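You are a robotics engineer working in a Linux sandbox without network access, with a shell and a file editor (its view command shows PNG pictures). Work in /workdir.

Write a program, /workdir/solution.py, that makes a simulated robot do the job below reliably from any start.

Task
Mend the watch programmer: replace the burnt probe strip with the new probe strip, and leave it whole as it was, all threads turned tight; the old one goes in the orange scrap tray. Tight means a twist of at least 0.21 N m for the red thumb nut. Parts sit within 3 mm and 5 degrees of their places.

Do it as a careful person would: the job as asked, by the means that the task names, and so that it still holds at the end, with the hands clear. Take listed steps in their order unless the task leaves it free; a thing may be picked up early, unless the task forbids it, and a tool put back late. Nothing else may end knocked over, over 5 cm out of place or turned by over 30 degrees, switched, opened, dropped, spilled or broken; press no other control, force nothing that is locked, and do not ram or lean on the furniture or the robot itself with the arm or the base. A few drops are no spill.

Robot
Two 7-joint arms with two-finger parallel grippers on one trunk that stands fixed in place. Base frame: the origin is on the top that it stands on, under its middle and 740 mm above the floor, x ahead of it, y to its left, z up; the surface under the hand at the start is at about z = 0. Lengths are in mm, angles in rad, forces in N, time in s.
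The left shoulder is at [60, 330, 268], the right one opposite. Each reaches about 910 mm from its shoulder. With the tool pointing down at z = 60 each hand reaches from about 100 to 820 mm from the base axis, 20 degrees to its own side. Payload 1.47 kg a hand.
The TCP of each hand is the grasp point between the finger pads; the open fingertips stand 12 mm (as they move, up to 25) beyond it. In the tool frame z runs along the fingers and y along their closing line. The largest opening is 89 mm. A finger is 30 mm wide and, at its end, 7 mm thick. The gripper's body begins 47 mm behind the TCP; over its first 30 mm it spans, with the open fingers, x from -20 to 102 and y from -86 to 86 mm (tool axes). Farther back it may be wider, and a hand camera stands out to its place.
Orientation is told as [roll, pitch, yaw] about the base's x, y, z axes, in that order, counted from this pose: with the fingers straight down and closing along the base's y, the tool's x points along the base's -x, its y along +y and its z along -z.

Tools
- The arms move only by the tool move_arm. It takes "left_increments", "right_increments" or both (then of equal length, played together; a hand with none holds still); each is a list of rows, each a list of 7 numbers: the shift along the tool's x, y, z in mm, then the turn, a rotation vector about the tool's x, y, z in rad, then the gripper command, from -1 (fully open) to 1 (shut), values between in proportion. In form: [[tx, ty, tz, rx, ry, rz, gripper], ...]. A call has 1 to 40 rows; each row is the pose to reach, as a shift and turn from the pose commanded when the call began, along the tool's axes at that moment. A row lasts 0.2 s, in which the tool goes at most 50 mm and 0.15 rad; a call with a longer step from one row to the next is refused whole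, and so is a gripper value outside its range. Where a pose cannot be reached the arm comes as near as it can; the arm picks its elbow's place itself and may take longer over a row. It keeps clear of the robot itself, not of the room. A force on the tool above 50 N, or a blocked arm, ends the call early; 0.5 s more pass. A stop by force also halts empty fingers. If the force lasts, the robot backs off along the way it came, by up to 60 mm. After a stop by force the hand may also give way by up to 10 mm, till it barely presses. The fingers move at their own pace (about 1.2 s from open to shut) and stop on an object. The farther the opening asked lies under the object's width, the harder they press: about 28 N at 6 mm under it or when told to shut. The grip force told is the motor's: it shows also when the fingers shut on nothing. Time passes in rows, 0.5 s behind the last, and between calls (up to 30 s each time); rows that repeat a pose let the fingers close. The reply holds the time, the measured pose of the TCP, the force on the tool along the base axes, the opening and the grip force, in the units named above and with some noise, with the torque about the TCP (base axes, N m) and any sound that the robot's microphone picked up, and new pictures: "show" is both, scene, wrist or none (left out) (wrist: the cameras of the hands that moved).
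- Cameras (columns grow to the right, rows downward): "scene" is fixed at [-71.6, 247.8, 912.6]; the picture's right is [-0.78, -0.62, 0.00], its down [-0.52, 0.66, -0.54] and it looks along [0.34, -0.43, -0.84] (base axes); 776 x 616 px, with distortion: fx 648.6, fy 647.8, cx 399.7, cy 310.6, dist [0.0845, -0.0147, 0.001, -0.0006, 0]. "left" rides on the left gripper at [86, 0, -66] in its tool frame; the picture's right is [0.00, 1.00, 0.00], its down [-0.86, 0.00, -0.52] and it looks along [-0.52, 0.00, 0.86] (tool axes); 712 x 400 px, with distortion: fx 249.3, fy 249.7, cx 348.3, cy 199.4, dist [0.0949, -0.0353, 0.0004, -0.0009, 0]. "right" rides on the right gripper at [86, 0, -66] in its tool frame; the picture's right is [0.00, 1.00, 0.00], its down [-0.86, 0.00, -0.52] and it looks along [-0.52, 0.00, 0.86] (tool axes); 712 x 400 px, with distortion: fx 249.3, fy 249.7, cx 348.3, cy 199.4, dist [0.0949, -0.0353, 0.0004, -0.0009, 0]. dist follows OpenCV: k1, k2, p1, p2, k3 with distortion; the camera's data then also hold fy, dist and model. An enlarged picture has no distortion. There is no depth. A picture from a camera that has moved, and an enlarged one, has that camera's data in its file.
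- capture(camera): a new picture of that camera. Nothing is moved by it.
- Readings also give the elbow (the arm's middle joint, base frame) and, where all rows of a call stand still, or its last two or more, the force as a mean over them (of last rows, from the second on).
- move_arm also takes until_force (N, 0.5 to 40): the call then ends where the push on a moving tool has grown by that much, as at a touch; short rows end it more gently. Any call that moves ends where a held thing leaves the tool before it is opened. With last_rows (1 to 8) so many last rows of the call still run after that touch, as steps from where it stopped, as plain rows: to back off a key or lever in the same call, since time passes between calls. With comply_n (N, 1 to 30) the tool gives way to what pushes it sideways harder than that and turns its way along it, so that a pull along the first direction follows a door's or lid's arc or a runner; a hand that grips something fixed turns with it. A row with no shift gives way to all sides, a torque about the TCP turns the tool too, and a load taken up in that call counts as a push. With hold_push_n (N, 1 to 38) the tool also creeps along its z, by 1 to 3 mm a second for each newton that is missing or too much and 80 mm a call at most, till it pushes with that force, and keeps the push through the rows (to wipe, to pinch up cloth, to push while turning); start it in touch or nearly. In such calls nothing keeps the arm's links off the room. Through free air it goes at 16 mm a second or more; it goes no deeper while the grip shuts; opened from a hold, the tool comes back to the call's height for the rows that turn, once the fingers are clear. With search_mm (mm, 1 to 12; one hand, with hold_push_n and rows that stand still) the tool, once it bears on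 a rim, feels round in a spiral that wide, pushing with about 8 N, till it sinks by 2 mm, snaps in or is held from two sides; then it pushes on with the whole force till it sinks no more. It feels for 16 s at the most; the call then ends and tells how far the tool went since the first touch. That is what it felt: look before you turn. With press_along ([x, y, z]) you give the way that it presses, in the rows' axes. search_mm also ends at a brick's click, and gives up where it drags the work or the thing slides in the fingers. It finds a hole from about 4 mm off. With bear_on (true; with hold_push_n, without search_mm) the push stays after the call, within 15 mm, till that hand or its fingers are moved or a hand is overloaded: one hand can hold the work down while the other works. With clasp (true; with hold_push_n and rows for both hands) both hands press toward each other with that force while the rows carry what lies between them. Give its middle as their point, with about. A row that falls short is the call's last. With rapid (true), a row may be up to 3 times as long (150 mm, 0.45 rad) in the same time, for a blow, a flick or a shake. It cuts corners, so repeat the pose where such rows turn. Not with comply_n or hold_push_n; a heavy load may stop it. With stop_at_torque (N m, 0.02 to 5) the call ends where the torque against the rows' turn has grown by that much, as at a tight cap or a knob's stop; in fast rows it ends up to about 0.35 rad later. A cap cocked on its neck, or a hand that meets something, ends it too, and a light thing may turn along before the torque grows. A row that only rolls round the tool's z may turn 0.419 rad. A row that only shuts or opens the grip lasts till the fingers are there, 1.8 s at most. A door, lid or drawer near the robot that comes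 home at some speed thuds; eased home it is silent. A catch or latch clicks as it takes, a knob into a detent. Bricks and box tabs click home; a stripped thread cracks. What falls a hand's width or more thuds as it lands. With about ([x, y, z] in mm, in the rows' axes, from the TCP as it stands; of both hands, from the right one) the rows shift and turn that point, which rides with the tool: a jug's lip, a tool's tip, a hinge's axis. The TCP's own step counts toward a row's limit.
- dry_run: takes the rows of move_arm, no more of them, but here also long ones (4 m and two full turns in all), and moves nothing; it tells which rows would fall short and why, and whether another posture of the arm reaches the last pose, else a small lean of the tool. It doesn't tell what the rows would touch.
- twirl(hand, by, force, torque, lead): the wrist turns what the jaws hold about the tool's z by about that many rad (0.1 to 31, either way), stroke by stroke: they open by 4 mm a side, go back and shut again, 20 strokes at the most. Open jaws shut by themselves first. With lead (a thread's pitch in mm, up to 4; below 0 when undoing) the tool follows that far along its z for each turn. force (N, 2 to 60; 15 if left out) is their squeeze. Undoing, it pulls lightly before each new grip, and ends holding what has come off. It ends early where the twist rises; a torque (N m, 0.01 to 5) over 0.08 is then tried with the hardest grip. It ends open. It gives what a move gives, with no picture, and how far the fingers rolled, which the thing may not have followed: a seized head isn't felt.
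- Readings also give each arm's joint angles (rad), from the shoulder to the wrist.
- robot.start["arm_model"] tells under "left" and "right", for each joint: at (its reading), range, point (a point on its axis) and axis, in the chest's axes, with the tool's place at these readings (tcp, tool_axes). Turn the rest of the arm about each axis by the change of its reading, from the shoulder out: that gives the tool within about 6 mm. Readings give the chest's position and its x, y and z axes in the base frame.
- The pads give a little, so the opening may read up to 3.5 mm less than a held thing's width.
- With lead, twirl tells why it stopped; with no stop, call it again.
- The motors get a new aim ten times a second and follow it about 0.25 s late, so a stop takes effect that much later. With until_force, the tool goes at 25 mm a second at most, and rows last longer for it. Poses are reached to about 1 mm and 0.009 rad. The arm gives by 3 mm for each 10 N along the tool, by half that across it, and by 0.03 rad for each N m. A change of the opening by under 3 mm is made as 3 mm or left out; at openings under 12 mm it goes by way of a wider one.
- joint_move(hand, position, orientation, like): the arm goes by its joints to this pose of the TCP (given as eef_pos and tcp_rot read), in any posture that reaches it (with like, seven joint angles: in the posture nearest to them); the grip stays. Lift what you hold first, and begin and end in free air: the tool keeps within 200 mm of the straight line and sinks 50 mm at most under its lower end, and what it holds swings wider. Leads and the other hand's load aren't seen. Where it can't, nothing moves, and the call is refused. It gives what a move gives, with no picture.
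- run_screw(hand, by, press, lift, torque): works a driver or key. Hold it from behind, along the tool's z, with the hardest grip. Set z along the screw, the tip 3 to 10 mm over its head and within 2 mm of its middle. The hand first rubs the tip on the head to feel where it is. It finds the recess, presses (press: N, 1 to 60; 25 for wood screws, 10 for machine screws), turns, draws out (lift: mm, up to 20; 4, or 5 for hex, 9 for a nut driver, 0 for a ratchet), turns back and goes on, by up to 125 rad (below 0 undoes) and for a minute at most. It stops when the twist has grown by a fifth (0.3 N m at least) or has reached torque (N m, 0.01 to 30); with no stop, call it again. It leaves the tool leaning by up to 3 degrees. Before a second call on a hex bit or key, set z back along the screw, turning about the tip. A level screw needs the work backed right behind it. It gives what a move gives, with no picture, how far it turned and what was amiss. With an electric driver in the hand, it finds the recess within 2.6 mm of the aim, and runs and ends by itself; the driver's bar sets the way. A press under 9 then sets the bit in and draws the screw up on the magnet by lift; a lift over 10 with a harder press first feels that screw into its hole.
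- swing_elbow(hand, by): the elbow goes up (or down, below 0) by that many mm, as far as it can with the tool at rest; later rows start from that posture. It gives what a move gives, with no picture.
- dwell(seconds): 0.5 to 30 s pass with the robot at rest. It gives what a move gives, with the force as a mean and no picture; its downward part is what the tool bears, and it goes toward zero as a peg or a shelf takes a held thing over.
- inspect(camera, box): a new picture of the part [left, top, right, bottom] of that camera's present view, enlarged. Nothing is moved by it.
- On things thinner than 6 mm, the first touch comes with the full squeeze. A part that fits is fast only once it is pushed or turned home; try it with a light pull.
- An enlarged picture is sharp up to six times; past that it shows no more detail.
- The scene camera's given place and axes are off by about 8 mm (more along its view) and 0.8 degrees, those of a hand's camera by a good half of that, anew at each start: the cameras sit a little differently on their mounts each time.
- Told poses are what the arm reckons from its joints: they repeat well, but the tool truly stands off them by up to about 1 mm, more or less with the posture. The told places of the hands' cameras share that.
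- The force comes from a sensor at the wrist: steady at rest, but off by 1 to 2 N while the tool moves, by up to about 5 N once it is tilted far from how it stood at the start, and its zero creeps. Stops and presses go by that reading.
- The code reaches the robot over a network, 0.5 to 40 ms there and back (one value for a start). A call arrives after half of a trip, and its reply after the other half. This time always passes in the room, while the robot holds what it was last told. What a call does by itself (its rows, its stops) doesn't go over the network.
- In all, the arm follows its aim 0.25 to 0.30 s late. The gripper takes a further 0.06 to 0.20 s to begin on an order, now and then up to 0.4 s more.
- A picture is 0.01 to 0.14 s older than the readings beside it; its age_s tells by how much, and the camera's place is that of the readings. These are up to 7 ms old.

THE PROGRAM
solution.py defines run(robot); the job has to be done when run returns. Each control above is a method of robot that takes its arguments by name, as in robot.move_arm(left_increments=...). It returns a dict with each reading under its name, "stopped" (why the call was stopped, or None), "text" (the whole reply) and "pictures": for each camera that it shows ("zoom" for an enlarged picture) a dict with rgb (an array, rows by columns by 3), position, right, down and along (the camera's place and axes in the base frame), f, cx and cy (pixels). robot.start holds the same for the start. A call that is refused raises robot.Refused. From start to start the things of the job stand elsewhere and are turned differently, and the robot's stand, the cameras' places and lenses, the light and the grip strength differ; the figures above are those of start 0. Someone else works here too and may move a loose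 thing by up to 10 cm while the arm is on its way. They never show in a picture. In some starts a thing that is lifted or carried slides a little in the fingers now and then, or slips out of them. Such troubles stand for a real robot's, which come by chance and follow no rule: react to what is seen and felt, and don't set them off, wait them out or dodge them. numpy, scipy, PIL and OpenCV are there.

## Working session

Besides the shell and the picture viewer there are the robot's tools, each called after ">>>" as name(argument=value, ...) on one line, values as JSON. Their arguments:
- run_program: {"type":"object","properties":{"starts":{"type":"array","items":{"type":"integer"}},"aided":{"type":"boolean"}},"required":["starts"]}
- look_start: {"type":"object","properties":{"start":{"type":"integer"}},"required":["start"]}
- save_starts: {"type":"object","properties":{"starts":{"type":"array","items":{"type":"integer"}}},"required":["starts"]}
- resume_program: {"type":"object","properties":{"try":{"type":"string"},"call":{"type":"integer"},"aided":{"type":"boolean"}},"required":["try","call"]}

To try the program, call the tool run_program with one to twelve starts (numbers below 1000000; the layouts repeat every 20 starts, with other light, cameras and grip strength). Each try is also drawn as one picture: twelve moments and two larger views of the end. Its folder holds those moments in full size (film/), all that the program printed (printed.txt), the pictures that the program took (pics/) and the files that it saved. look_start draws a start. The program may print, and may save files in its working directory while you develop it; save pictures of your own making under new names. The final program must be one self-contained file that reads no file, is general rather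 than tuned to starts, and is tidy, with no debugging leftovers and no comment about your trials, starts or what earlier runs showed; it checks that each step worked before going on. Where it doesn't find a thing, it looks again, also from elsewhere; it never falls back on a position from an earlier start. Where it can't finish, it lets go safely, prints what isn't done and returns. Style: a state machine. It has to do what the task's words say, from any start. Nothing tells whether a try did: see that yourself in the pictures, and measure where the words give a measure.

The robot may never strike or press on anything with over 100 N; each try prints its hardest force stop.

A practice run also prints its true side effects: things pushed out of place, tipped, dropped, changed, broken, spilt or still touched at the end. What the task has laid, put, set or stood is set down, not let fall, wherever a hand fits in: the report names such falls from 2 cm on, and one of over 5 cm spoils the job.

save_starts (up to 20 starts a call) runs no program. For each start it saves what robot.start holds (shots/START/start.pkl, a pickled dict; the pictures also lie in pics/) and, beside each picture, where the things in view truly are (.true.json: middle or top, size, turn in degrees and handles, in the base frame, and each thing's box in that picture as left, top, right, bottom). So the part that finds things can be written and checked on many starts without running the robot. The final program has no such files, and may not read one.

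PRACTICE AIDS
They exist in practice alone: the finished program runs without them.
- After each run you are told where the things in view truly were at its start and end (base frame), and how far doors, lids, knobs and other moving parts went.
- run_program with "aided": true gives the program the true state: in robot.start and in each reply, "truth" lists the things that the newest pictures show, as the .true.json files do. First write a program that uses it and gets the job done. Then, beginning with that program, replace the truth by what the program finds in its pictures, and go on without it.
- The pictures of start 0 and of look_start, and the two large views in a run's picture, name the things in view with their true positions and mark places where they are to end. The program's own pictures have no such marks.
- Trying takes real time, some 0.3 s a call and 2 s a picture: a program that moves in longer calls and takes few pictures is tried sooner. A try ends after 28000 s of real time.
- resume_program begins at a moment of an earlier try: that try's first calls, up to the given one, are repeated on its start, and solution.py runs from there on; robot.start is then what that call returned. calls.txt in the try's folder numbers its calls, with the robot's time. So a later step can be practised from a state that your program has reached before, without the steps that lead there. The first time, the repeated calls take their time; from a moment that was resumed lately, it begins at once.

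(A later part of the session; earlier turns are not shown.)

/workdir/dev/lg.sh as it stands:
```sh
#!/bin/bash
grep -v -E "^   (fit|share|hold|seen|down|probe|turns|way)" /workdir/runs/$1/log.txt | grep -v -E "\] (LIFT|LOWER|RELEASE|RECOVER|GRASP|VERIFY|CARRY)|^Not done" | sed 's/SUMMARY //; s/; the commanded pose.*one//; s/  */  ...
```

```bash
cd /workdir && python3 dev/lint.py; wc -l src/*; dev/lg.sh 068_start17 200 | tail -80
```

```text
    31 src/00_header.py
   107 src/10_frames.py
   247 src/20_edges.py
   108 src/30_shapes.py
   186 src/40_colours.py
   191 src/45_parts.py
   154 src/47_seek.py
   185 src/50_arm.py
    98 src/55_wrench.py
   297 src/60_planning.py
   923 src/70_job.py
  2527 total
resumed cut/067_start17_623 623 miss 299.7
[623 0s] SIGHT watch module 2 left tool [-4. 0.] roll -0.6 -> TABLE [400. 376.] -113 roll 1.0
[627 1184s] PICK_UP 
[642 1210s] FIND 
exam True None lean 1.6 tilt 0.00 [396. 370. 16.] ([396.0, 371.0, 16.0], 90)
[650 1224s] SIGHT watch module 2 left tool [4. 0.] roll -2.0 -> TABLE [496. 536.] -23 roll -0.8
[652 1246s] PICK_UP 
[667 1271s] FIND 
exam True TABLE lean 0.0 tilt 0.00 [493. 537. 6.] ([493.0, 537.0, 6.0], 0)
Done: watch module 2 on the table.
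[675 1287s] SIGHT watch module 3 right tool [-0. -4.] roll -1.0 -> TABLE [ 240. -408.] -90 roll -2.7
[679 1309s] PICK_UP 
 !! 692 stopped in row 10 (right hand): the arm was blocked (forearm on something outside) ([-58.2, -476.1, 499.1], [0.714, -0.813, -0.672, 3.131, -1.084, 1.222, 2.494])
[692 1332s] FIND 
exam True None lean 1.4 tilt 0.00 [ 240. -416. 16.] ([240.0, -413.0, 19.0], 90)
[716 1361s] SIGHT watch module 3 right tool [ 0. -0.] roll -0.1 -> TABLE [ 272. -456.] -0 roll 1.6
[720 1381s] PICK_UP 
Setback in LOWER: the watch module 3 stops short of its place
[745 1414s] FIND 
exam True None lean 1.2 tilt 0.00 [ 352. -477. 16.] ([351.0, -474.0, 19.0], 90)
[760 1434s] SIGHT watch module 3 right tool [ 0. -0.] roll -0.2 -> TABLE [ 496. -424.] -23 roll -0.2
[764 1451s] PICK_UP 
[779 1472s] FIND 
exam True None lean 1.6 tilt 0.00 [ 494. -424. 15.] ([494.0, -424.0, 19.0], 90)
[795 1493s] SIGHT watch module 3 right tool [4. 0.] roll -0.2 -> TABLE [ 544. -472.] -0 roll 0.3
[799 1513s] PICK_UP 
 !! 807 stopped in row 13 (right hand): the arm was blocked (forearm on something outside) ([151.9, -480.1, 507.9], [-1.285, 0.532, 1.084, 2.569, 0.707, -0.391, -1.171])
Setback in CARRY: stopped in row 13 (right hand): the arm was blocked (forearm on something outside)
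 !! 811 stopped in row 9 (right hand): the arm was blocked (forearm on something outside) ([-128.1, -495.0, 430.1], [0.548, -1.094, -0.932, 3.176, -1.079, 1.117, 1.855])
 !! 812 stopped in row 2 (right hand): the arm was blocked (forearm on something outside) ([-128.1, -495.0, 430.1], [0.55, -1.096, -0.935, 3.176, -1.086, 1.131, 1.868])
Setback in CARRY: stopped in row 2 (right hand): the arm was blocked (forearm on something outside)
 !! 813 stopped in row 1 (right hand): the arm was blocked (forearm on something outside) ([-128.0, -494.9, 428.9], [0.55, -1.096, -0.937, 3.176, -1.093, 1.145, 1.871])
Setback in LIFT: stopped in row 1 (right hand): the arm was blocked (forearm on something outside)
 !! 814 stopped in row 1 (right hand): the arm was blocked (forearm on something outside) ([-128.0, -496.0, 429.1], [0.552, -1.096, -0.948, 3.176, -1.122, 1.199, 1.897])
Setback in LIFT: stopped in row 1 (right hand): the arm was blocked (forearm on something outside)
 !! 815 stopped in row 1 (right hand): the arm was blocked (forearm on something outside) ([-128.1, -494.9, 429.8], [0.55, -1.094, -0.948, 3.176, -1.134, 1.236, 1.915])
Setback in LIFT: stopped in row 1 (right hand): the arm was blocked (forearm on something outside)
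 !! 816 stopped in row 1 (right hand): the arm was blocked ([-127.8, -495.0, 429.2], [0.55, -1.098, -0.949, 3.176, -1.143, 1.258, 1.92])
Setback in LIFT: stopped in row 1 (right hand): the arm was blocked
 !! 817 stopped in row 1 (right hand): the arm was blocked (forearm on something outside) ([-127.8, -495.0, 429.2], [0.55, -1.098, -0.949, 3.176, -1.141, 1.258, 1.925])
Setback in LIFT: stopped in row 1 (right hand): the arm was blocked (forearm on something outside)
 !! 818 stopped in row 1 (right hand): the arm was blocked (forearm on something outside) ([-128.0, -495.9, 429.0], [0.55, -1.094, -0.962, 3.176, -1.164, 1.295, 1.939])
Setback in LIFT: stopped in row 1 (right hand): the arm was blocked (forearm on something outside)
 !! 819 stopped in row 1 (right hand): the arm was blocked (forearm on something outside) ([-128.0, -495.9, 429.0], [0.55, -1.096, -0.963, 3.176, -1.175, 1.309, 1.941])
Setback in LIFT: stopped in row 1 (right hand): the arm was blocked (forearm on something outside)
 !! 820 stopped in row 1 (right hand): the arm was blocked (forearm on something outside) ([-128.0, -495.9, 429.0], [0.55, -1.096, -0.963, 3.176, -1.175, 1.309, 1.941])
Setback in RECOVER: stopped in row 1 (right hand): the arm was blocked (forearm on something outside)
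 !! 822 stopped in row 2 (right hand): the arm was blocked (forearm on something outside) ([-129.9, -496.4, 426.9], [0.545, -1.105, -0.958, 3.176, -1.176, 1.332, 1.937])
[822 1550s] WITHDRAW 
 !! 823 stopped in row 2 (right hand): the arm was blocked (forearm on something outside) ([-131.0, -496.1, 425.0], [0.545, -1.11, -0.955, 3.176, -1.176, 1.349, 1.937])
 !! 824 stopped (right hand): the arm was blocked (forearm on something outside) ([-131.1, -494.9, 425.0], [0.543, -1.112, -0.949, 3.173, -1.169, 1.358, 1.927])
Setback in WITHDRAW: stopped (right hand): the arm was blocked (forearm on something outside)
ELBOW [('left', 670, 427, 639), ('right', 243, 75, 822)] 17
calls 824 clock 1552 MB 192 left ['watch module 3 on the table']
```

```bash
cd /workdir && cat src/70_job.py
```

```text
# ---------------------------------------------------------------- the job

TRANSIT = 350.0          # the TCP's height for moves over the leaflet
PARKED, LOOKOUTS = 620.0, (480.0, 580.0, 400.0)
TRAY_FLOOR = 4.0
HEAD_DOWN = 2.6          # a nut that leans more can be righted from any side
NEARLY_SHUT = 3.0
STUD_NECK = 16.0         # a stud's threaded end; below it the stud is thicker
IN_HAND = (0.3, 1, 3, 0.002, 0.03, 0.01)    # how far a part may shift and turn between the pads
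NEST_PLAY = (3.5, 3.5, 6, 0.1, 0.1, 0.1)    # how far off a module in its nest may seem
TIGHT = 0.35             # N m; the job asks for 0.21
SETBACKS_A_STEP, PLANS_A_STEP = 7, 16
ALL_ROUND = (-2.1, -0.7, 0.7, 2.1)
VIEWPOINTS = ((60, 0), (30, 0), (0, 0), (-30, 0), (110, 0), (30, 110), (30, -110), (160, 0), (110, 110), (110, -110))
NUT_SIDES = (np.arange(14) + 0.5) * np.pi / 7
NUT_IN_HAND = (1.5, 1.5, 1.0, 0.01, 0.01, 0.1)
PROBES = ((0, 0), (1, 0), (-1, 0), (2, 0), (-2, 0), (0, 1), (0, -1), (1.2, 1.2), (-1.2, -1.2), (-1.2, 1.2), (1.2, -1.2))


class State(enum.Enum):
    SURVEY = enum.auto()
    CALIBRATE = enum.auto()
    ALLOT = enum.auto()
    NEXT = enum.auto()
    COUNT = enum.auto()
    PLAN = enum.auto()
    SIGHT = enum.auto()
    GRASP = enum.auto()
    PICK_UP = enum.auto()
    MAKE_ROOM = enum.auto()
    PUSH = enum.auto()
    TURN_OVER = enum.auto()
    UNSCREW = enum.auto()
    LIFT = enum.auto()
    CARRY = enum.auto()
    ENTER = enum.auto()
    CENTRE = enum.auto()
    LOWER = enum.auto()
    SCREW = enum.auto()
    TIGHTEN = enum.auto()
    RELEASE = enum.auto()
    VERIFY = enum.auto()
    RECOVER = enum.auto()
    FIND = enum.auto()
    SEARCH = enum.auto()
    INSPECT = enum.auto()
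    WITHDRAW = enum.auto()
    END = enum.auto()


class Job:
    """The state machine. Each state is the method of its name, and gives the next state."""

    def __init__(self, robot):
        self.robot = robot
        self.arms = [Arm(robot, "left"), Arm(robot, "right")]
        first, second = (Part(f"{side} thumb nut", NUT, shift(x, 0, 84), Place.SEAT)
                         for side, x in (("left", -STUD_X), ("right", STUD_X)))
        self.bar = bar = Part("clamp bar", BAR, shift(z=66), Place.SEAT)
        self.plate = plate = Part("nest plate", PLATE, shift(z=47), Place.SEAT)
        burnt = Part("burnt probe strip", BURNT_STRIP, shift(z=35), Place.SEAT)
        self.new = Part("new probe strip", STRIP, shift(z=35), Place.TABLE)
        self.modules = [Part(f"watch module {k}", MODULE, shift(x, 0, 8), Place.SEAT, plate)
                        for k, x in enumerate(NESTS_X, 1)]
        self.room = Room(self.arms, [first, second, bar, plate, burnt, self.new, *self.modules])
        self.steps = [Step(part, Place.TABLE) for part in (first, second, bar, plate)] + [Step(burnt, Place.TRAY)]
        self.steps += [Step(part, Place.SEAT) for part in (self.new, plate, bar, first, second)]
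        # The bar rocks on the modules, so the nuts are drawn up in turns, with the bar level.
        self.steps += [Step(second, Place.SEAT, SEATED, slack=0.8), Step(first, Place.SEAT, SEATED),
                       Step(second, Place.SEAT, TIGHT), Step(first, Place.SEAT, TIGHT)]
        self.views = []
        self.device_for = {}     # the programmer's pose as each arm reckons it
        self.parked = set()
        self.lost = []           # parts that have to be looked for
        self.cleared = set()     # pairs of a part and a neighbour that was taken out of its way
        self.fall = None         # where the last part slipped out
        self.counts_due = 0      # after a fall, how often the modules are checked at the most
        self.setbacks = self.plans = 0
        self.arm = self.part = self.target = None
        self.held = None         # the part's pose in the tool's frame
        self.seen = None         # the same as the camera makes it out, which is a little off in height and pitch
        self.clarity = 0.0       # the share of its edges that the camera made out then
        self.goal = None         # the pose that it is to be brought to
        self.holding = False

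    def run(self):
        state = State.SURVEY
        while state is not State.END:
            state = self.advance(state)

    def advance(self, state):
        try:
            return getattr(self, state.name.lower())()
        except (Setback, self.robot.Refused) as trouble:
            print(f"Setback in {state.name}: {trouble}")
            self.setbacks += 1
            if isinstance(trouble, Slipped) and self.holding:
                self.fall = self.part.pose = self.arm.pose @ self.held
                self.holding, self.counts_due = False, 3
                if self.part is self.plate:
                    self.plate.kind = BARE_PLATE
            return State.END if state is State.WITHDRAW or self.setbacks > 2 * SETBACKS_A_STEP else State.RECOVER

    # ------------------------------------------------------------ getting about

    @staticmethod
    def lookout(arm, z):
        """A pose high before the arm's base, with the camera looking down on the table."""
        return downward(*arm.base, z, 0) @ shift(x=210) @ spin(y=0.4)

    def above(self, arm, pose):
        """The pose at the height for long moves that lies nearest to straight above this one."""
        spoke, reach = pose[:2, 3] - arm.base, apart(pose, arm.base)
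        poses = np.array([downward(*(arm.base + spoke * np.clip(reach, least, 560) / reach), TRANSIT, heading(pose))
                          for least in range(200, 440, 40)])
        return poses[self.room.cramp(arm, poses).argmin()]

    def park(self, arm):
        if arm not in self.parked:
            if arm.aim[2, 3] < TRANSIT - 5:
                clear = at_height(arm.aim, max(arm.aim[2, 3], 200))
                with contextlib.suppress(OutOfReach):
                    arm.follow(line(arm.aim, clear) + line(clear, self.above(arm, arm.aim)))
            arm.jump(self.lookout(arm, PARKED))
            self.parked.add(arm)

    def travel(self, goal):
        """Bring the working hand to a pose in free air, with the other arm out of the way."""
        self.park(self.room.other(self.arm))
        if self.arm.is_wound_up and not self.holding:
            self.park(self.arm)
        self.steer(self.arm, goal)

    def steer(self, arm, goal):
        if arm in self.parked:
            self.parked.remove(arm)
            arm.jump(self.above(arm, goal))
        load, balls = self.part if self.holding and arm is self.arm else None, hand_balls(arm.opening)
        if load:
            balls = np.vstack([balls, load_balls(load.kind, self.held)])
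        way = self.room.route(arm, arm.aim, goal, balls, load)
        if way is None:
            arm.beyond.append(goal)
            raise OutOfReach(f"the {arm.side} hand has no clear way")
        legs = zip([arm.aim] + way[1], way[1])
        poses = [pose for leg in legs for pose in line(*leg, 30 if load else 45, 0.145)] + [goal]
        arm.venture(poses, self.room.is_by_wall(arm))

    def easiest(self, poses, reluctance=0.7):
        """Of these poses in free air the one that suits the working arm best, the earlier the better; or None."""
        cost = self.room.strain(self.arm, np.array(poses), self.arm.opening, self.room.fixtures())
        cost += reluctance * np.arange(len(poses))
        return poses[cost.argmin()] if np.isfinite(cost.min()) else None

    def overview(self, z):
        """Pictures of the whole table from both hands at this height: of its front part and of its back part."""
        views = []
        for arm in sorted(self.arms, key=lambda each: each is not self.arm):
            self.park(arm)
        for arm in self.arms:
            arm.jump(self.lookout(arm, z))
            for pitch in (0, 0.28):
                arm.glide(arm.aim @ spin(y=pitch), rest=1)
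                views.append(arm.look())
                if arm.camera.table is None:
                    arm.camera.table = table_colour(views[-1])
            arm.jump(self.lookout(arm, PARKED))
        return views

    def views_from(self, choices):
        """The working hand's views, each from the easiest of some poses, as far as it reaches them."""
        views = []
        for poses in choices:
            if (pose := self.easiest(poses)) is not None:
                with contextlib.suppress(OutOfReach):
                    self.travel(pose)
                    views.append(self.arm.look())
        return views

    def views_round(self, centre, rolls):
        """Views of a place from above, one for each roll."""
        azimuths = self.arm.bearing(centre) + np.array(rolls)
        return self.views_from([downward(*centre[:2, 3], z, azimuth) @ shift(*step) for step in VIEWPOINTS]
                               for azimuth, z in zip(azimuths, itertools.cycle((230, 190))))

    def views_close(self):
        """Views straight down on the nuts, from where the hand will be when it brings the long parts."""
        ends = [self.room.device @ spin(z=side) for side in (0, np.pi)]
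        poses = [downward(*(end @ shift(x=40))[:2, 3], 135, heading(end)) for end in ends]
        return self.views_from([pose] for pose in sorted(poses, key=self.arm.roll, reverse=True))

    # ------------------------------------------------------------ getting to know the table

    def survey(self):
        """Find the programmer, the leaflet, the tray and the new strip."""
        room, self.views = self.room, []
        for z in LOOKOUTS:
            self.views += self.overview(z)
            score, device = NUT_PAIR.find(self.views, room.chart)
            room.device = device if inverse(device)[1, 3] < 0 else device @ spin(z=np.pi)
            if min(score, self.find_surroundings()) > 0.35:
                return State.CALIBRATE
        raise Setback("not all things of the job are in sight")

    def find_surroundings(self):
        room = self.room
        leaflet_score, room.leaflet = find_leaflet(self.views, room.device)
        tray_score, room.tray = find_tray(self.views, room.chart)
        strip_score, self.new.pose = STRIP.blot.find(self.views, room.chart, blinds=room.blinds(self.new))
        room.map_table(self.views)
        return min(leaflet_score, tray_score, strip_score)

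    def calibrate(self):
        """Each hand looks at the programmer from all round, to learn how its camera sits and where the studs are."""
        room = self.room
        for self.arm in [arm for arm in self.arms if arm not in self.device_for]:
            views = self.views_round(room.device, np.array(ALL_ROUND) + 0.15 * self.setbacks)
            if len(views) < 2:
                raise Setback(f"the {self.arm.side} hand can't look at the programmer")
            self.arm.camera.error = np.zeros(6)
            pose, share = calibrate(views, room.device, self.arm.camera)
            if share < 0.5:
                raise Setback(f"the {self.arm.side} camera doesn't make out the programmer")
            room.device = pose
            self.device_for[self.arm], _ = refine(whole_shape(), pose, views + 2 * self.views_close(),
                                                  (3, 3, 0, 0, 0, 0.02), camera=self.arm.camera)
            print("   near", self.arm.camera.error[:3], (1000 * self.arm.camera.error[3:]).round(), self.device_for[self.arm][:2, 3], heading(self.device_for[self.arm]))
        self.find_surroundings()
        for part in room.parts:
            if part.place is Place.SEAT and not part.carrier:
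                part.pose = room.device @ part.seat
        return State.ALLOT

    def allot(self):
        """Keep the nearest free places on the table for the long parts."""
        for self.part in (self.plate, self.bar):
            if self.choose_grip(Place.TABLE):
                self.room.taken.append((self.part, (self.goal, *self.part.kind.box, 8)))
        return State.NEXT

    # ------------------------------------------------------------ planning a step

    def next(self):
        """Take up the first step that is not done."""
        while self.steps and self.steps[0].done:
            print(f"Done: {self.steps.pop(0)}.")
            self.setbacks = self.plans = 0
        if not self.steps:
            return State.INSPECT
        self.part = self.lost[0] if self.lost else self.steps[0].part
        if self.lost:
            return State.FIND
        is_at_modules = any(step.part.carrier for step in self.steps)
        if self.counts_due and self.bar.place is Place.TABLE and self.part.place and not is_at_modules:
            return State.COUNT
        return State.PLAN if self.plans < PLANS_A_STEP else State.WITHDRAW

    def count(self):
        """See whether the modules lie in their nests. Those that don't go back there by way of the table."""
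        self.part = plate = self.plate
        views = self.survey_near(plate.pose)
        pose, share = fit(BARE_PLATE, self.pose_for(self.arm), views, (3, 3, 0, 0, 0, 0.02), (2, 2, 0, 0, 0, 0.02))
        if share < 0.45:
            raise Setback(f"the {plate.name} isn't where it was")
        self.counts_due -= 1
        for module in self.modules:
            nest = pose @ module.seat
            seen, share = fit(MODULE, raised(nest, 1), views, (4.5, 4.5, 1.5, 0, 0, 0.15), (2, 2, 1.5, 0.1, 0.1, 0.1))
            off = inverse(nest) @ seen
            print("   nest %.2f" % share, off[:3, 3], rotvec(off[:3, :3]))
            is_in = share > FAIR_FIT and np.all(np.abs(np.r_[off[:3, 3], rotvec(off[:3, :3])]) < NEST_PLAY)
            module.place = Place.SEAT if is_in or not self.counts_due else None
            module.pose = nest if module.place else seen if share > GOOD_FIT else None
        astray = [module for module in self.modules if not module.place]
        self.lost = [module for module in astray if module.pose is None]
        self.steps[:0] = [Step(module, place) for place in (Place.TABLE, Place.SEAT) for module in astray]
        plate.pose, plate.kind = pose, BARE_PLATE if astray else PLATE
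        if not astray:
            self.counts_due = 0
            for module in self.modules:
                module.pose = None
        return State.NEXT

    def seat_for(self, arm):
        return (self.part.carrier.pose if self.part.carrier else self.device_for[arm]) @ self.part.seat

    def pose_for(self, arm):
        return self.seat_for(arm) if self.part.place is Place.SEAT else self.part.pose

    def on_stud(self, pose):
        return self.part.kind is NUT and not self.part.lean and apart(pose, self.room.device @ self.part.seat) < 4

    def is_askew(self):
        """Whether the part lies as it fell, in none of its places."""
        return self.part.place is None and not self.on_stud(self.part.pose)

    def sense(self):
        """Which way the present step turns a nut that is on its stud."""
        return DO_UP if self.steps[0].twist and self.part.place is Place.SEAT else UNDO

    def stroke_window(self, arm):
        """The middle of the best range of rolls for turning the nut on its stud, and what it costs."""
< truncated lines 305-622 >
...)], self.held.copy()
        guess[[0, 2], 3] = (inverse(arm.pose) @ self.part.pose)[[0, 2], 3]
        pose, _ = fit(kind, arm.pose @ guess, views, (0, 0, 0, 0, 0, 0) if kind is not NUT else (3, 3, 0, 0, 0, 0),
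                      (0.05, 1, 0, 0, 0, 0.01) if kind is not NUT else (1.5, 1.5, 0, 0, 0, 0.1))
        seen, self.clarity = refine(kind.shape, pose, views, IN_HAND if kind is not NUT else NUT_IN_HAND)
        print("   seen %.2f" % self.clarity, (inverse(pose) @ seen)[:3, 3])
        if kind is NUT:
            pose[:3, :3] = seen[:3, :3] = (arm.pose @ guess)[:3, :3]
        self.held, self.seen = inverse(arm.pose) @ pose, inverse(arm.pose) @ seen

    def wrench(self, nut):
        return Wrench(self.arm, nut, self.part.seat[2, 3], self.stroke_window(self.arm)[0])

    def unscrew(self):
        self.part.place, self.part.twist = None, 0.0
        self.wrench(self.part.pose).run_off()
        self.holding = True
        return State.LIFT

    def lift(self):
        """Draw the part straight up, clear of what it stands in."""
        arm, part = self.arm, self.part
        foot = arm.pose @ self.held
        clear = {Place.SEAT: part.seat[2, 3] + part.kind.entry + 6, Place.TRAY: 40, Place.TABLE: 12}
        rise = max(clear[self.room.place_under(foot)] - apply(foot, part.kind.ends)[:, 2].min(), 3)
        if arm.glide(raised(arm.aim, rise), step=5, until_force=15):
            part.pose, self.holding = arm.pose @ self.held, False
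            raise Setback(f"the {part.name} sticks")
        self.check_hold()
        return State.TURN_OVER if part.needs_turning_over and not self.setbacks > SETBACKS_A_STEP else State.CARRY

    def check_hold(self):
        """See whether the part has slid in the fingers."""
        arm, kind = self.arm, self.part.kind
        if arm.width < arm.opening + 3:
            raise Slipped(f"the {self.part.name} has left the fingers")
        if not self.clarity:
            return
        views, guess = [arm.look()], arm.pose @ self.seen
        if kind is NUT:
            pose, share = fit(kind, guess, views, (4.5, 4.5, 0, 0, 0, 0), NUT_IN_HAND)
            pose[:3, :3] = guess[:3, :3]
        else:
            pose, share = refine(kind.shape, guess, views, IN_HAND)
            pads = arm.pose @ shift(z=finger_length(arm.width) - 10)
            for sideways, swing in itertools.product((0, 12), (0, 0.16, -0.16, 0.32, -0.32, 0.48, -0.48)):
                if share < (0.7 if sideways else 0.9) * self.clarity:
                    sunk = pads @ shift(z=4.5) @ spin(y=swing) @ inverse(pads) @ guess
                    slid, more = fit(kind, sunk, views, (sideways, 0, 4.5, 0, 0.08, 0), IN_HAND)
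                    pose, share = (slid, more) if more > share + 0.05 else (pose, share)
        print("   share %.2f of %.2f" % (share, self.clarity))
        if share < 0.7 * self.clarity:
            self.clarity = 0
            raise Setback(f"the {self.part.name} isn't seen in the fingers as it was")
        seen = inverse(arm.pose) @ pose
        self.seen, self.held = seen, seen @ inverse(self.seen) @ self.held
        if self.target is Place.SEAT and tilt(spin(x=np.pi) @ self.held) > 0.12:
            raise Setback(f"the {self.part.name} has swung in the fingers")

    # ------------------------------------------------------------ bringing it and setting it down

    def carry(self):
        """Bring the part over its goal."""
        self.bring()
        if self.target is Place.TRAY and not self.is_over_tray():
            self.aim_at_tray()
            self.bring()
        return State.ENTER if self.target is Place.SEAT else State.LOWER

    def bring(self):
        height = self.part.kind.entry + 12 if self.target is Place.SEAT else CARRY_FLOOR
        height = TRAY_BOX[1][2] + MARGIN if self.target is Place.TRAY else height
        self.travel(raised(self.goal, height) @ inverse(self.held))
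        self.check_hold()

    def held_view(self):
        view = self.arm.look()
        view.blinds.append((self.arm.pose @ self.held @ self.part.kind.lie(self.part.lean), *self.part.kind.box))
        return view

    def is_over_tray(self):
        """Whether the tray's rim shows all round the part in the hand."""
        _, share = fit_tray(self.room.tray, [self.held_view()], reach=12)
        print("   over tray %.2f" % share)
        return share > 0.5

    def note_tray(self, views):
        """See where the tray stands now. Tells whether it was seen."""
        room = self.room
        score, pose = find_tray(views, Chart.around(room.tray, 300))
        print("   tray", round(score, 2), pose[:2, 3], heading(pose))
        room.tray = pose if score > 0.45 else room.tray
        return score > 0.45

    def aim_at_tray(self):
        """Look for the tray from beside its place, where the strip in the hand doesn't hide it."""
        tool = raised(self.goal @ inverse(self.held), 130)
        sides = [tool @ shift(45, y) @ spin(z=roll) for roll in (0, 0.6, -0.6) for y in (-120, 120)]
        while (pose := self.easiest(sides)) is not None:
            sides = [side for side in sides if side is not pose]
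            self.travel(pose)
            if self.note_tray([self.held_view()]) or self.note_tray([each.look() for each in self.parked]):
                if self.choose_anew(Place.TRAY) or self.choose_anew(Place.TABLE):
                    return
                break
        raise Setback("the hand doesn't get over the tray")

    def enter(self):
        """Feel the part onto the ends of its studs or between its brackets."""
        arm, kind = self.arm, self.part.kind
        if kind is NUT:
            return self.enter_nut()
        height, inside = kind.entry, max(kind.entry - 9, 2)
        for probe in PROBES:
            goal = self.goal @ shift(*probe)
            tool = goal @ inverse(self.held)
            arm.settle(raised(tool, height + 4))
            arm.sink(tool[2, 3] + inside - 3, step=1.0, force=3)
            print("   probe", probe, (arm.pose - tool)[:3, 3].round(1), arm.force, arm.torque)
            height = arm.pose[2, 3] - tool[2, 3]
            if height < inside:
                self.goal = goal
                return State.CENTRE if kind.entry > STUD_NECK else State.LOWER
            arm.glide(raised(arm.aim, 5), rest=1)
            self.check_hold()
        raise Setback(f"the {self.part.name} doesn't go in")

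    def centre(self):
        """The studs are thicker below their ends, so feel out the middle of the play before going down."""
        arm = self.arm
        level, neck = arm.aim[2, 3], (self.goal @ inverse(self.held))[2, 3] + self.part.kind.entry - STUD_NECK
        for _ in range(5):
            middle = arm.feel_play(at_height(arm.aim, level), reach=3.2)
            print("   centre", (inverse(self.goal) @ middle @ self.held)[:2, 3], wrap(heading(middle @ self.held) - heading(self.goal)) * 1000)
            arm.settle(middle)
            self.goal = at_height(middle @ self.held, self.goal[2, 3])
            arm.sink(neck - 7, step=1.0, force=3)
            print("   neck", round(arm.pose[2, 3] - neck, 1))
            if arm.pose[2, 3] < neck - 4.5:
                return State.LOWER
        raise Setback(f"the {self.part.name} doesn't go down its studs")

    def enter_nut(self):
        arm, tool = self.arm, self.goal @ inverse(self.held)
        arm.settle(raised(tool, NUT.entry + 3))
        if not arm.glide(raised(tool, THREAD_LENGTH - 4), step=1.0, until_force=3):
            raise Setback(f"the {self.part.name} misses its stud")
        touch = arm.pose[2, 3] - tool[2, 3]
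        if touch > THREAD_LENGTH + 1.5:
            arm.feel_in(push=5, reach=5)
        height = arm.pose[2, 3] - tool[2, 3]
        print("   nut", round(touch, 1), round(height, 1), (arm.pose - tool)[:2, 3], arm.force)
        if height > max(THREAD_LENGTH + 3, touch - 4.5):
            raise Setback(f"the {self.part.name} doesn't go onto its stud")
        return State.SCREW

    def lower(self):
        """Feel the part down till it rests."""
        arm, tool = self.arm, self.goal @ inverse(self.held)
        if self.target is not Place.SEAT:
            arm.glide(raised(tool, arm.aim[2, 3] - tool[2, 3]))
        arm.sink(tool[2, 3] + 8, step=4, force=5)
        arm.sink(tool[2, 3] - 7, step=1.0, force=3)
        print("   down", (arm.pose - tool)[:3, 3].round(1), arm.force, arm.torque)
        if arm.pose[2, 3] > tool[2, 3] + 10:
            if self.target is Place.TABLE:
                self.room.taken.append((None, (self.goal, *self.part.kind.box, 0)))
            raise Setback(f"the {self.part.name} stops short of its place")
        if self.target is Place.SEAT:
            self.check_hold()
            print("   ends", apply(inverse(self.goal) @ arm.pose @ self.held, self.part.kind.ends)[:, 2])
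        return State.RELEASE

    def screw(self):
        """Start the nut on its thread and run it down."""
        wrench = self.wrench(self.arm.pose @ self.held)
        wrench.catch()
        self.part.pose, self.holding = self.goal, False
        wrench.run_on()
        return State.RELEASE

    def tighten(self):
        step, nut = self.steps[0], self.part
        wrench = self.wrench(nut.pose)
        wrench.seat()
        if step.twist > SEATED:
            twist = wrench.tighten(step.twist)
            print(f"The {nut.name} stands {twist:.2f} N m.")
            if twist < 0.75 * step.twist:
                raise Setback(f"the {nut.name} doesn't get tight")
        if step.slack:
            wrench.regrip(UNDO)
            wrench.turn(UNDO * step.slack, step=0.1)
        nut.twist = step.twist
        return State.RELEASE

    def release(self):
        arm = self.arm
        self.part.pose, self.part.is_in_the_way, self.holding = self.goal, False, False
        arm.grip(self.part.opening)
        clear, above = raised(arm.aim, 25), self.hover(arm.aim)
        with contextlib.suppress(OutOfReach):
            arm.follow(line(arm.aim, clear, 12) + line(clear, above) + [above])
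        return State.VERIFY if self.clarity else State.FIND

    def verify(self):
        """See that the part lies where it was meant to."""
        part = self.part
        views = self.look_twice() if self.target is Place.SEAT else [self.arm.look()]
        if self.target is Place.TRAY:
            self.note_tray(views)
        pose = self.locate(views, part.pose)
        if pose is not None:
            self.note(pose)
        if pose is None or part.place is not self.target:
            raise Setback(f"the {part.name} isn't seen {self.target.value}")
        return State.NEXT

    # ------------------------------------------------------------ after a setback

    def recover(self):
        """Try again with the part in hand, or set it down; with an empty hand, get clear and look for it."""
        arm, given_up = self.arm, self.setbacks > SETBACKS_A_STEP
        if self.part is None:
            return State.WITHDRAW if self.setbacks > 2 else State.SURVEY
        if self.holding and self.setbacks <= SETBACKS_A_STEP + 2:
            self.choose_anew(Place.TABLE)
            return State.LIFT
        if self.holding:
            self.holding = False
            arm.sink(self.part.kind.grip_height - 7, step=2, force=4)
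        if arm not in self.parked:
            arm.grip(self.part.opening)
            with contextlib.suppress(OutOfReach):
                arm.glide(at_height(arm.aim, max(arm.aim[2, 3], 150)), step=12, rest=1)
        return State.WITHDRAW if given_up else State.FIND

    def survey_near(self, centre):
        """Views of a place from all round, by the arm that suits it, or else by the other."""
        last = self.arm
        for self.arm in sorted(self.arms, key=lambda arm: abs(apart(centre, arm.base) - 330) + 60 * (arm is not last)):
            views = self.views_round(centre, np.array(ALL_ROUND) + 0.15 * (self.setbacks - 1))
            if len(views) > 1:
                break
        return views

    def examine(self, centre, first=True):
        """Look at a place from all round. Tells whether the part is near there, and notes how it lies."""
        part, room, views = self.part, self.room, self.survey_near(centre)
        if len(views) < 2:
            return False
        kind, volume = part.kind, room.volume(centre, views, part)
        ways = list(seek_small(kind, volume) if kind.is_small
                    else seek_long(kind, volume, self.seat_for(self.arm), room.nooks(part)))
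        for each in sorted(ways, key=lambda way: -way[0])[:3]: print("   way", round(each[0]), room.likelihood(part, *each[1:]), each[1][:3, 3], round(np.degrees(heading(each[1]))), round(tilt(each[1]), 2), round(each[2], 1))
        if not ways:
            return False
        _, stance, part.lean = max(ways, key=lambda way: way[0] * room.likelihood(part, *way[1:]))
        self.note(stance if part.lean else facing_like(stance, part.pose))
        self.lost = [each for each in self.lost if each is not part]
        return self.examine(stance, first=False) if first and apart(stance, centre) > 80 else True

    def find(self):
        """Look for the part round where it was last. A fallen plate may have strewn its modules over the table."""
        if self.part.kind is BARE_PLATE:
            self.room.map_table(self.overview(LOOKOUTS[0]))
        if self.part.pose is None:
            self.part.pose = levelled(self.fall, 0)
        return State.NEXT if self.examine(self.part.pose) else State.SEARCH

    def search(self):
        """Look for the part all over the table, and then closely at the likeliest places."""
        part, room = self.part, self.room
        spots = [part.kind.blot.find([view], room.chart, blinds=room.blinds(part))
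                 for view in self.overview(LOOKOUTS[self.setbacks % len(LOOKOUTS)])]
        spots.sort(key=lambda spot: -spot[0])
        places = [pose for score, pose in spots if score > 0.25] + [room.device, room.tray]
        for k, place in enumerate(places):
            if all(apart(place, other) > 80 for other in places[:k]) and self.examine(place):
                return State.NEXT
        raise Setback(f"the {part.name} is nowhere to be seen")

    # ------------------------------------------------------------ the end

    def inspect(self):
        """A last look at the whole programmer."""
        views = self.views_round(self.room.device, (-0.7, 0.7))
        _, share = refine(whole_shape(), self.device_for[self.arm], views, (1, 1, 1, 0, 0, 0.005))
        print("   whole", share)
        print("The programmer is whole again." if share > 0.5 else "The programmer doesn't look as it did.")
        return State.WITHDRAW

    def withdraw(self):
        for step in self.steps:
            print(f"Not done: {step}.")
        for arm in sorted(self.arms, key=lambda each: each is not self.arm):
            self.park(arm)
        return State.END


def run(robot):
    Job(robot).run()
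```

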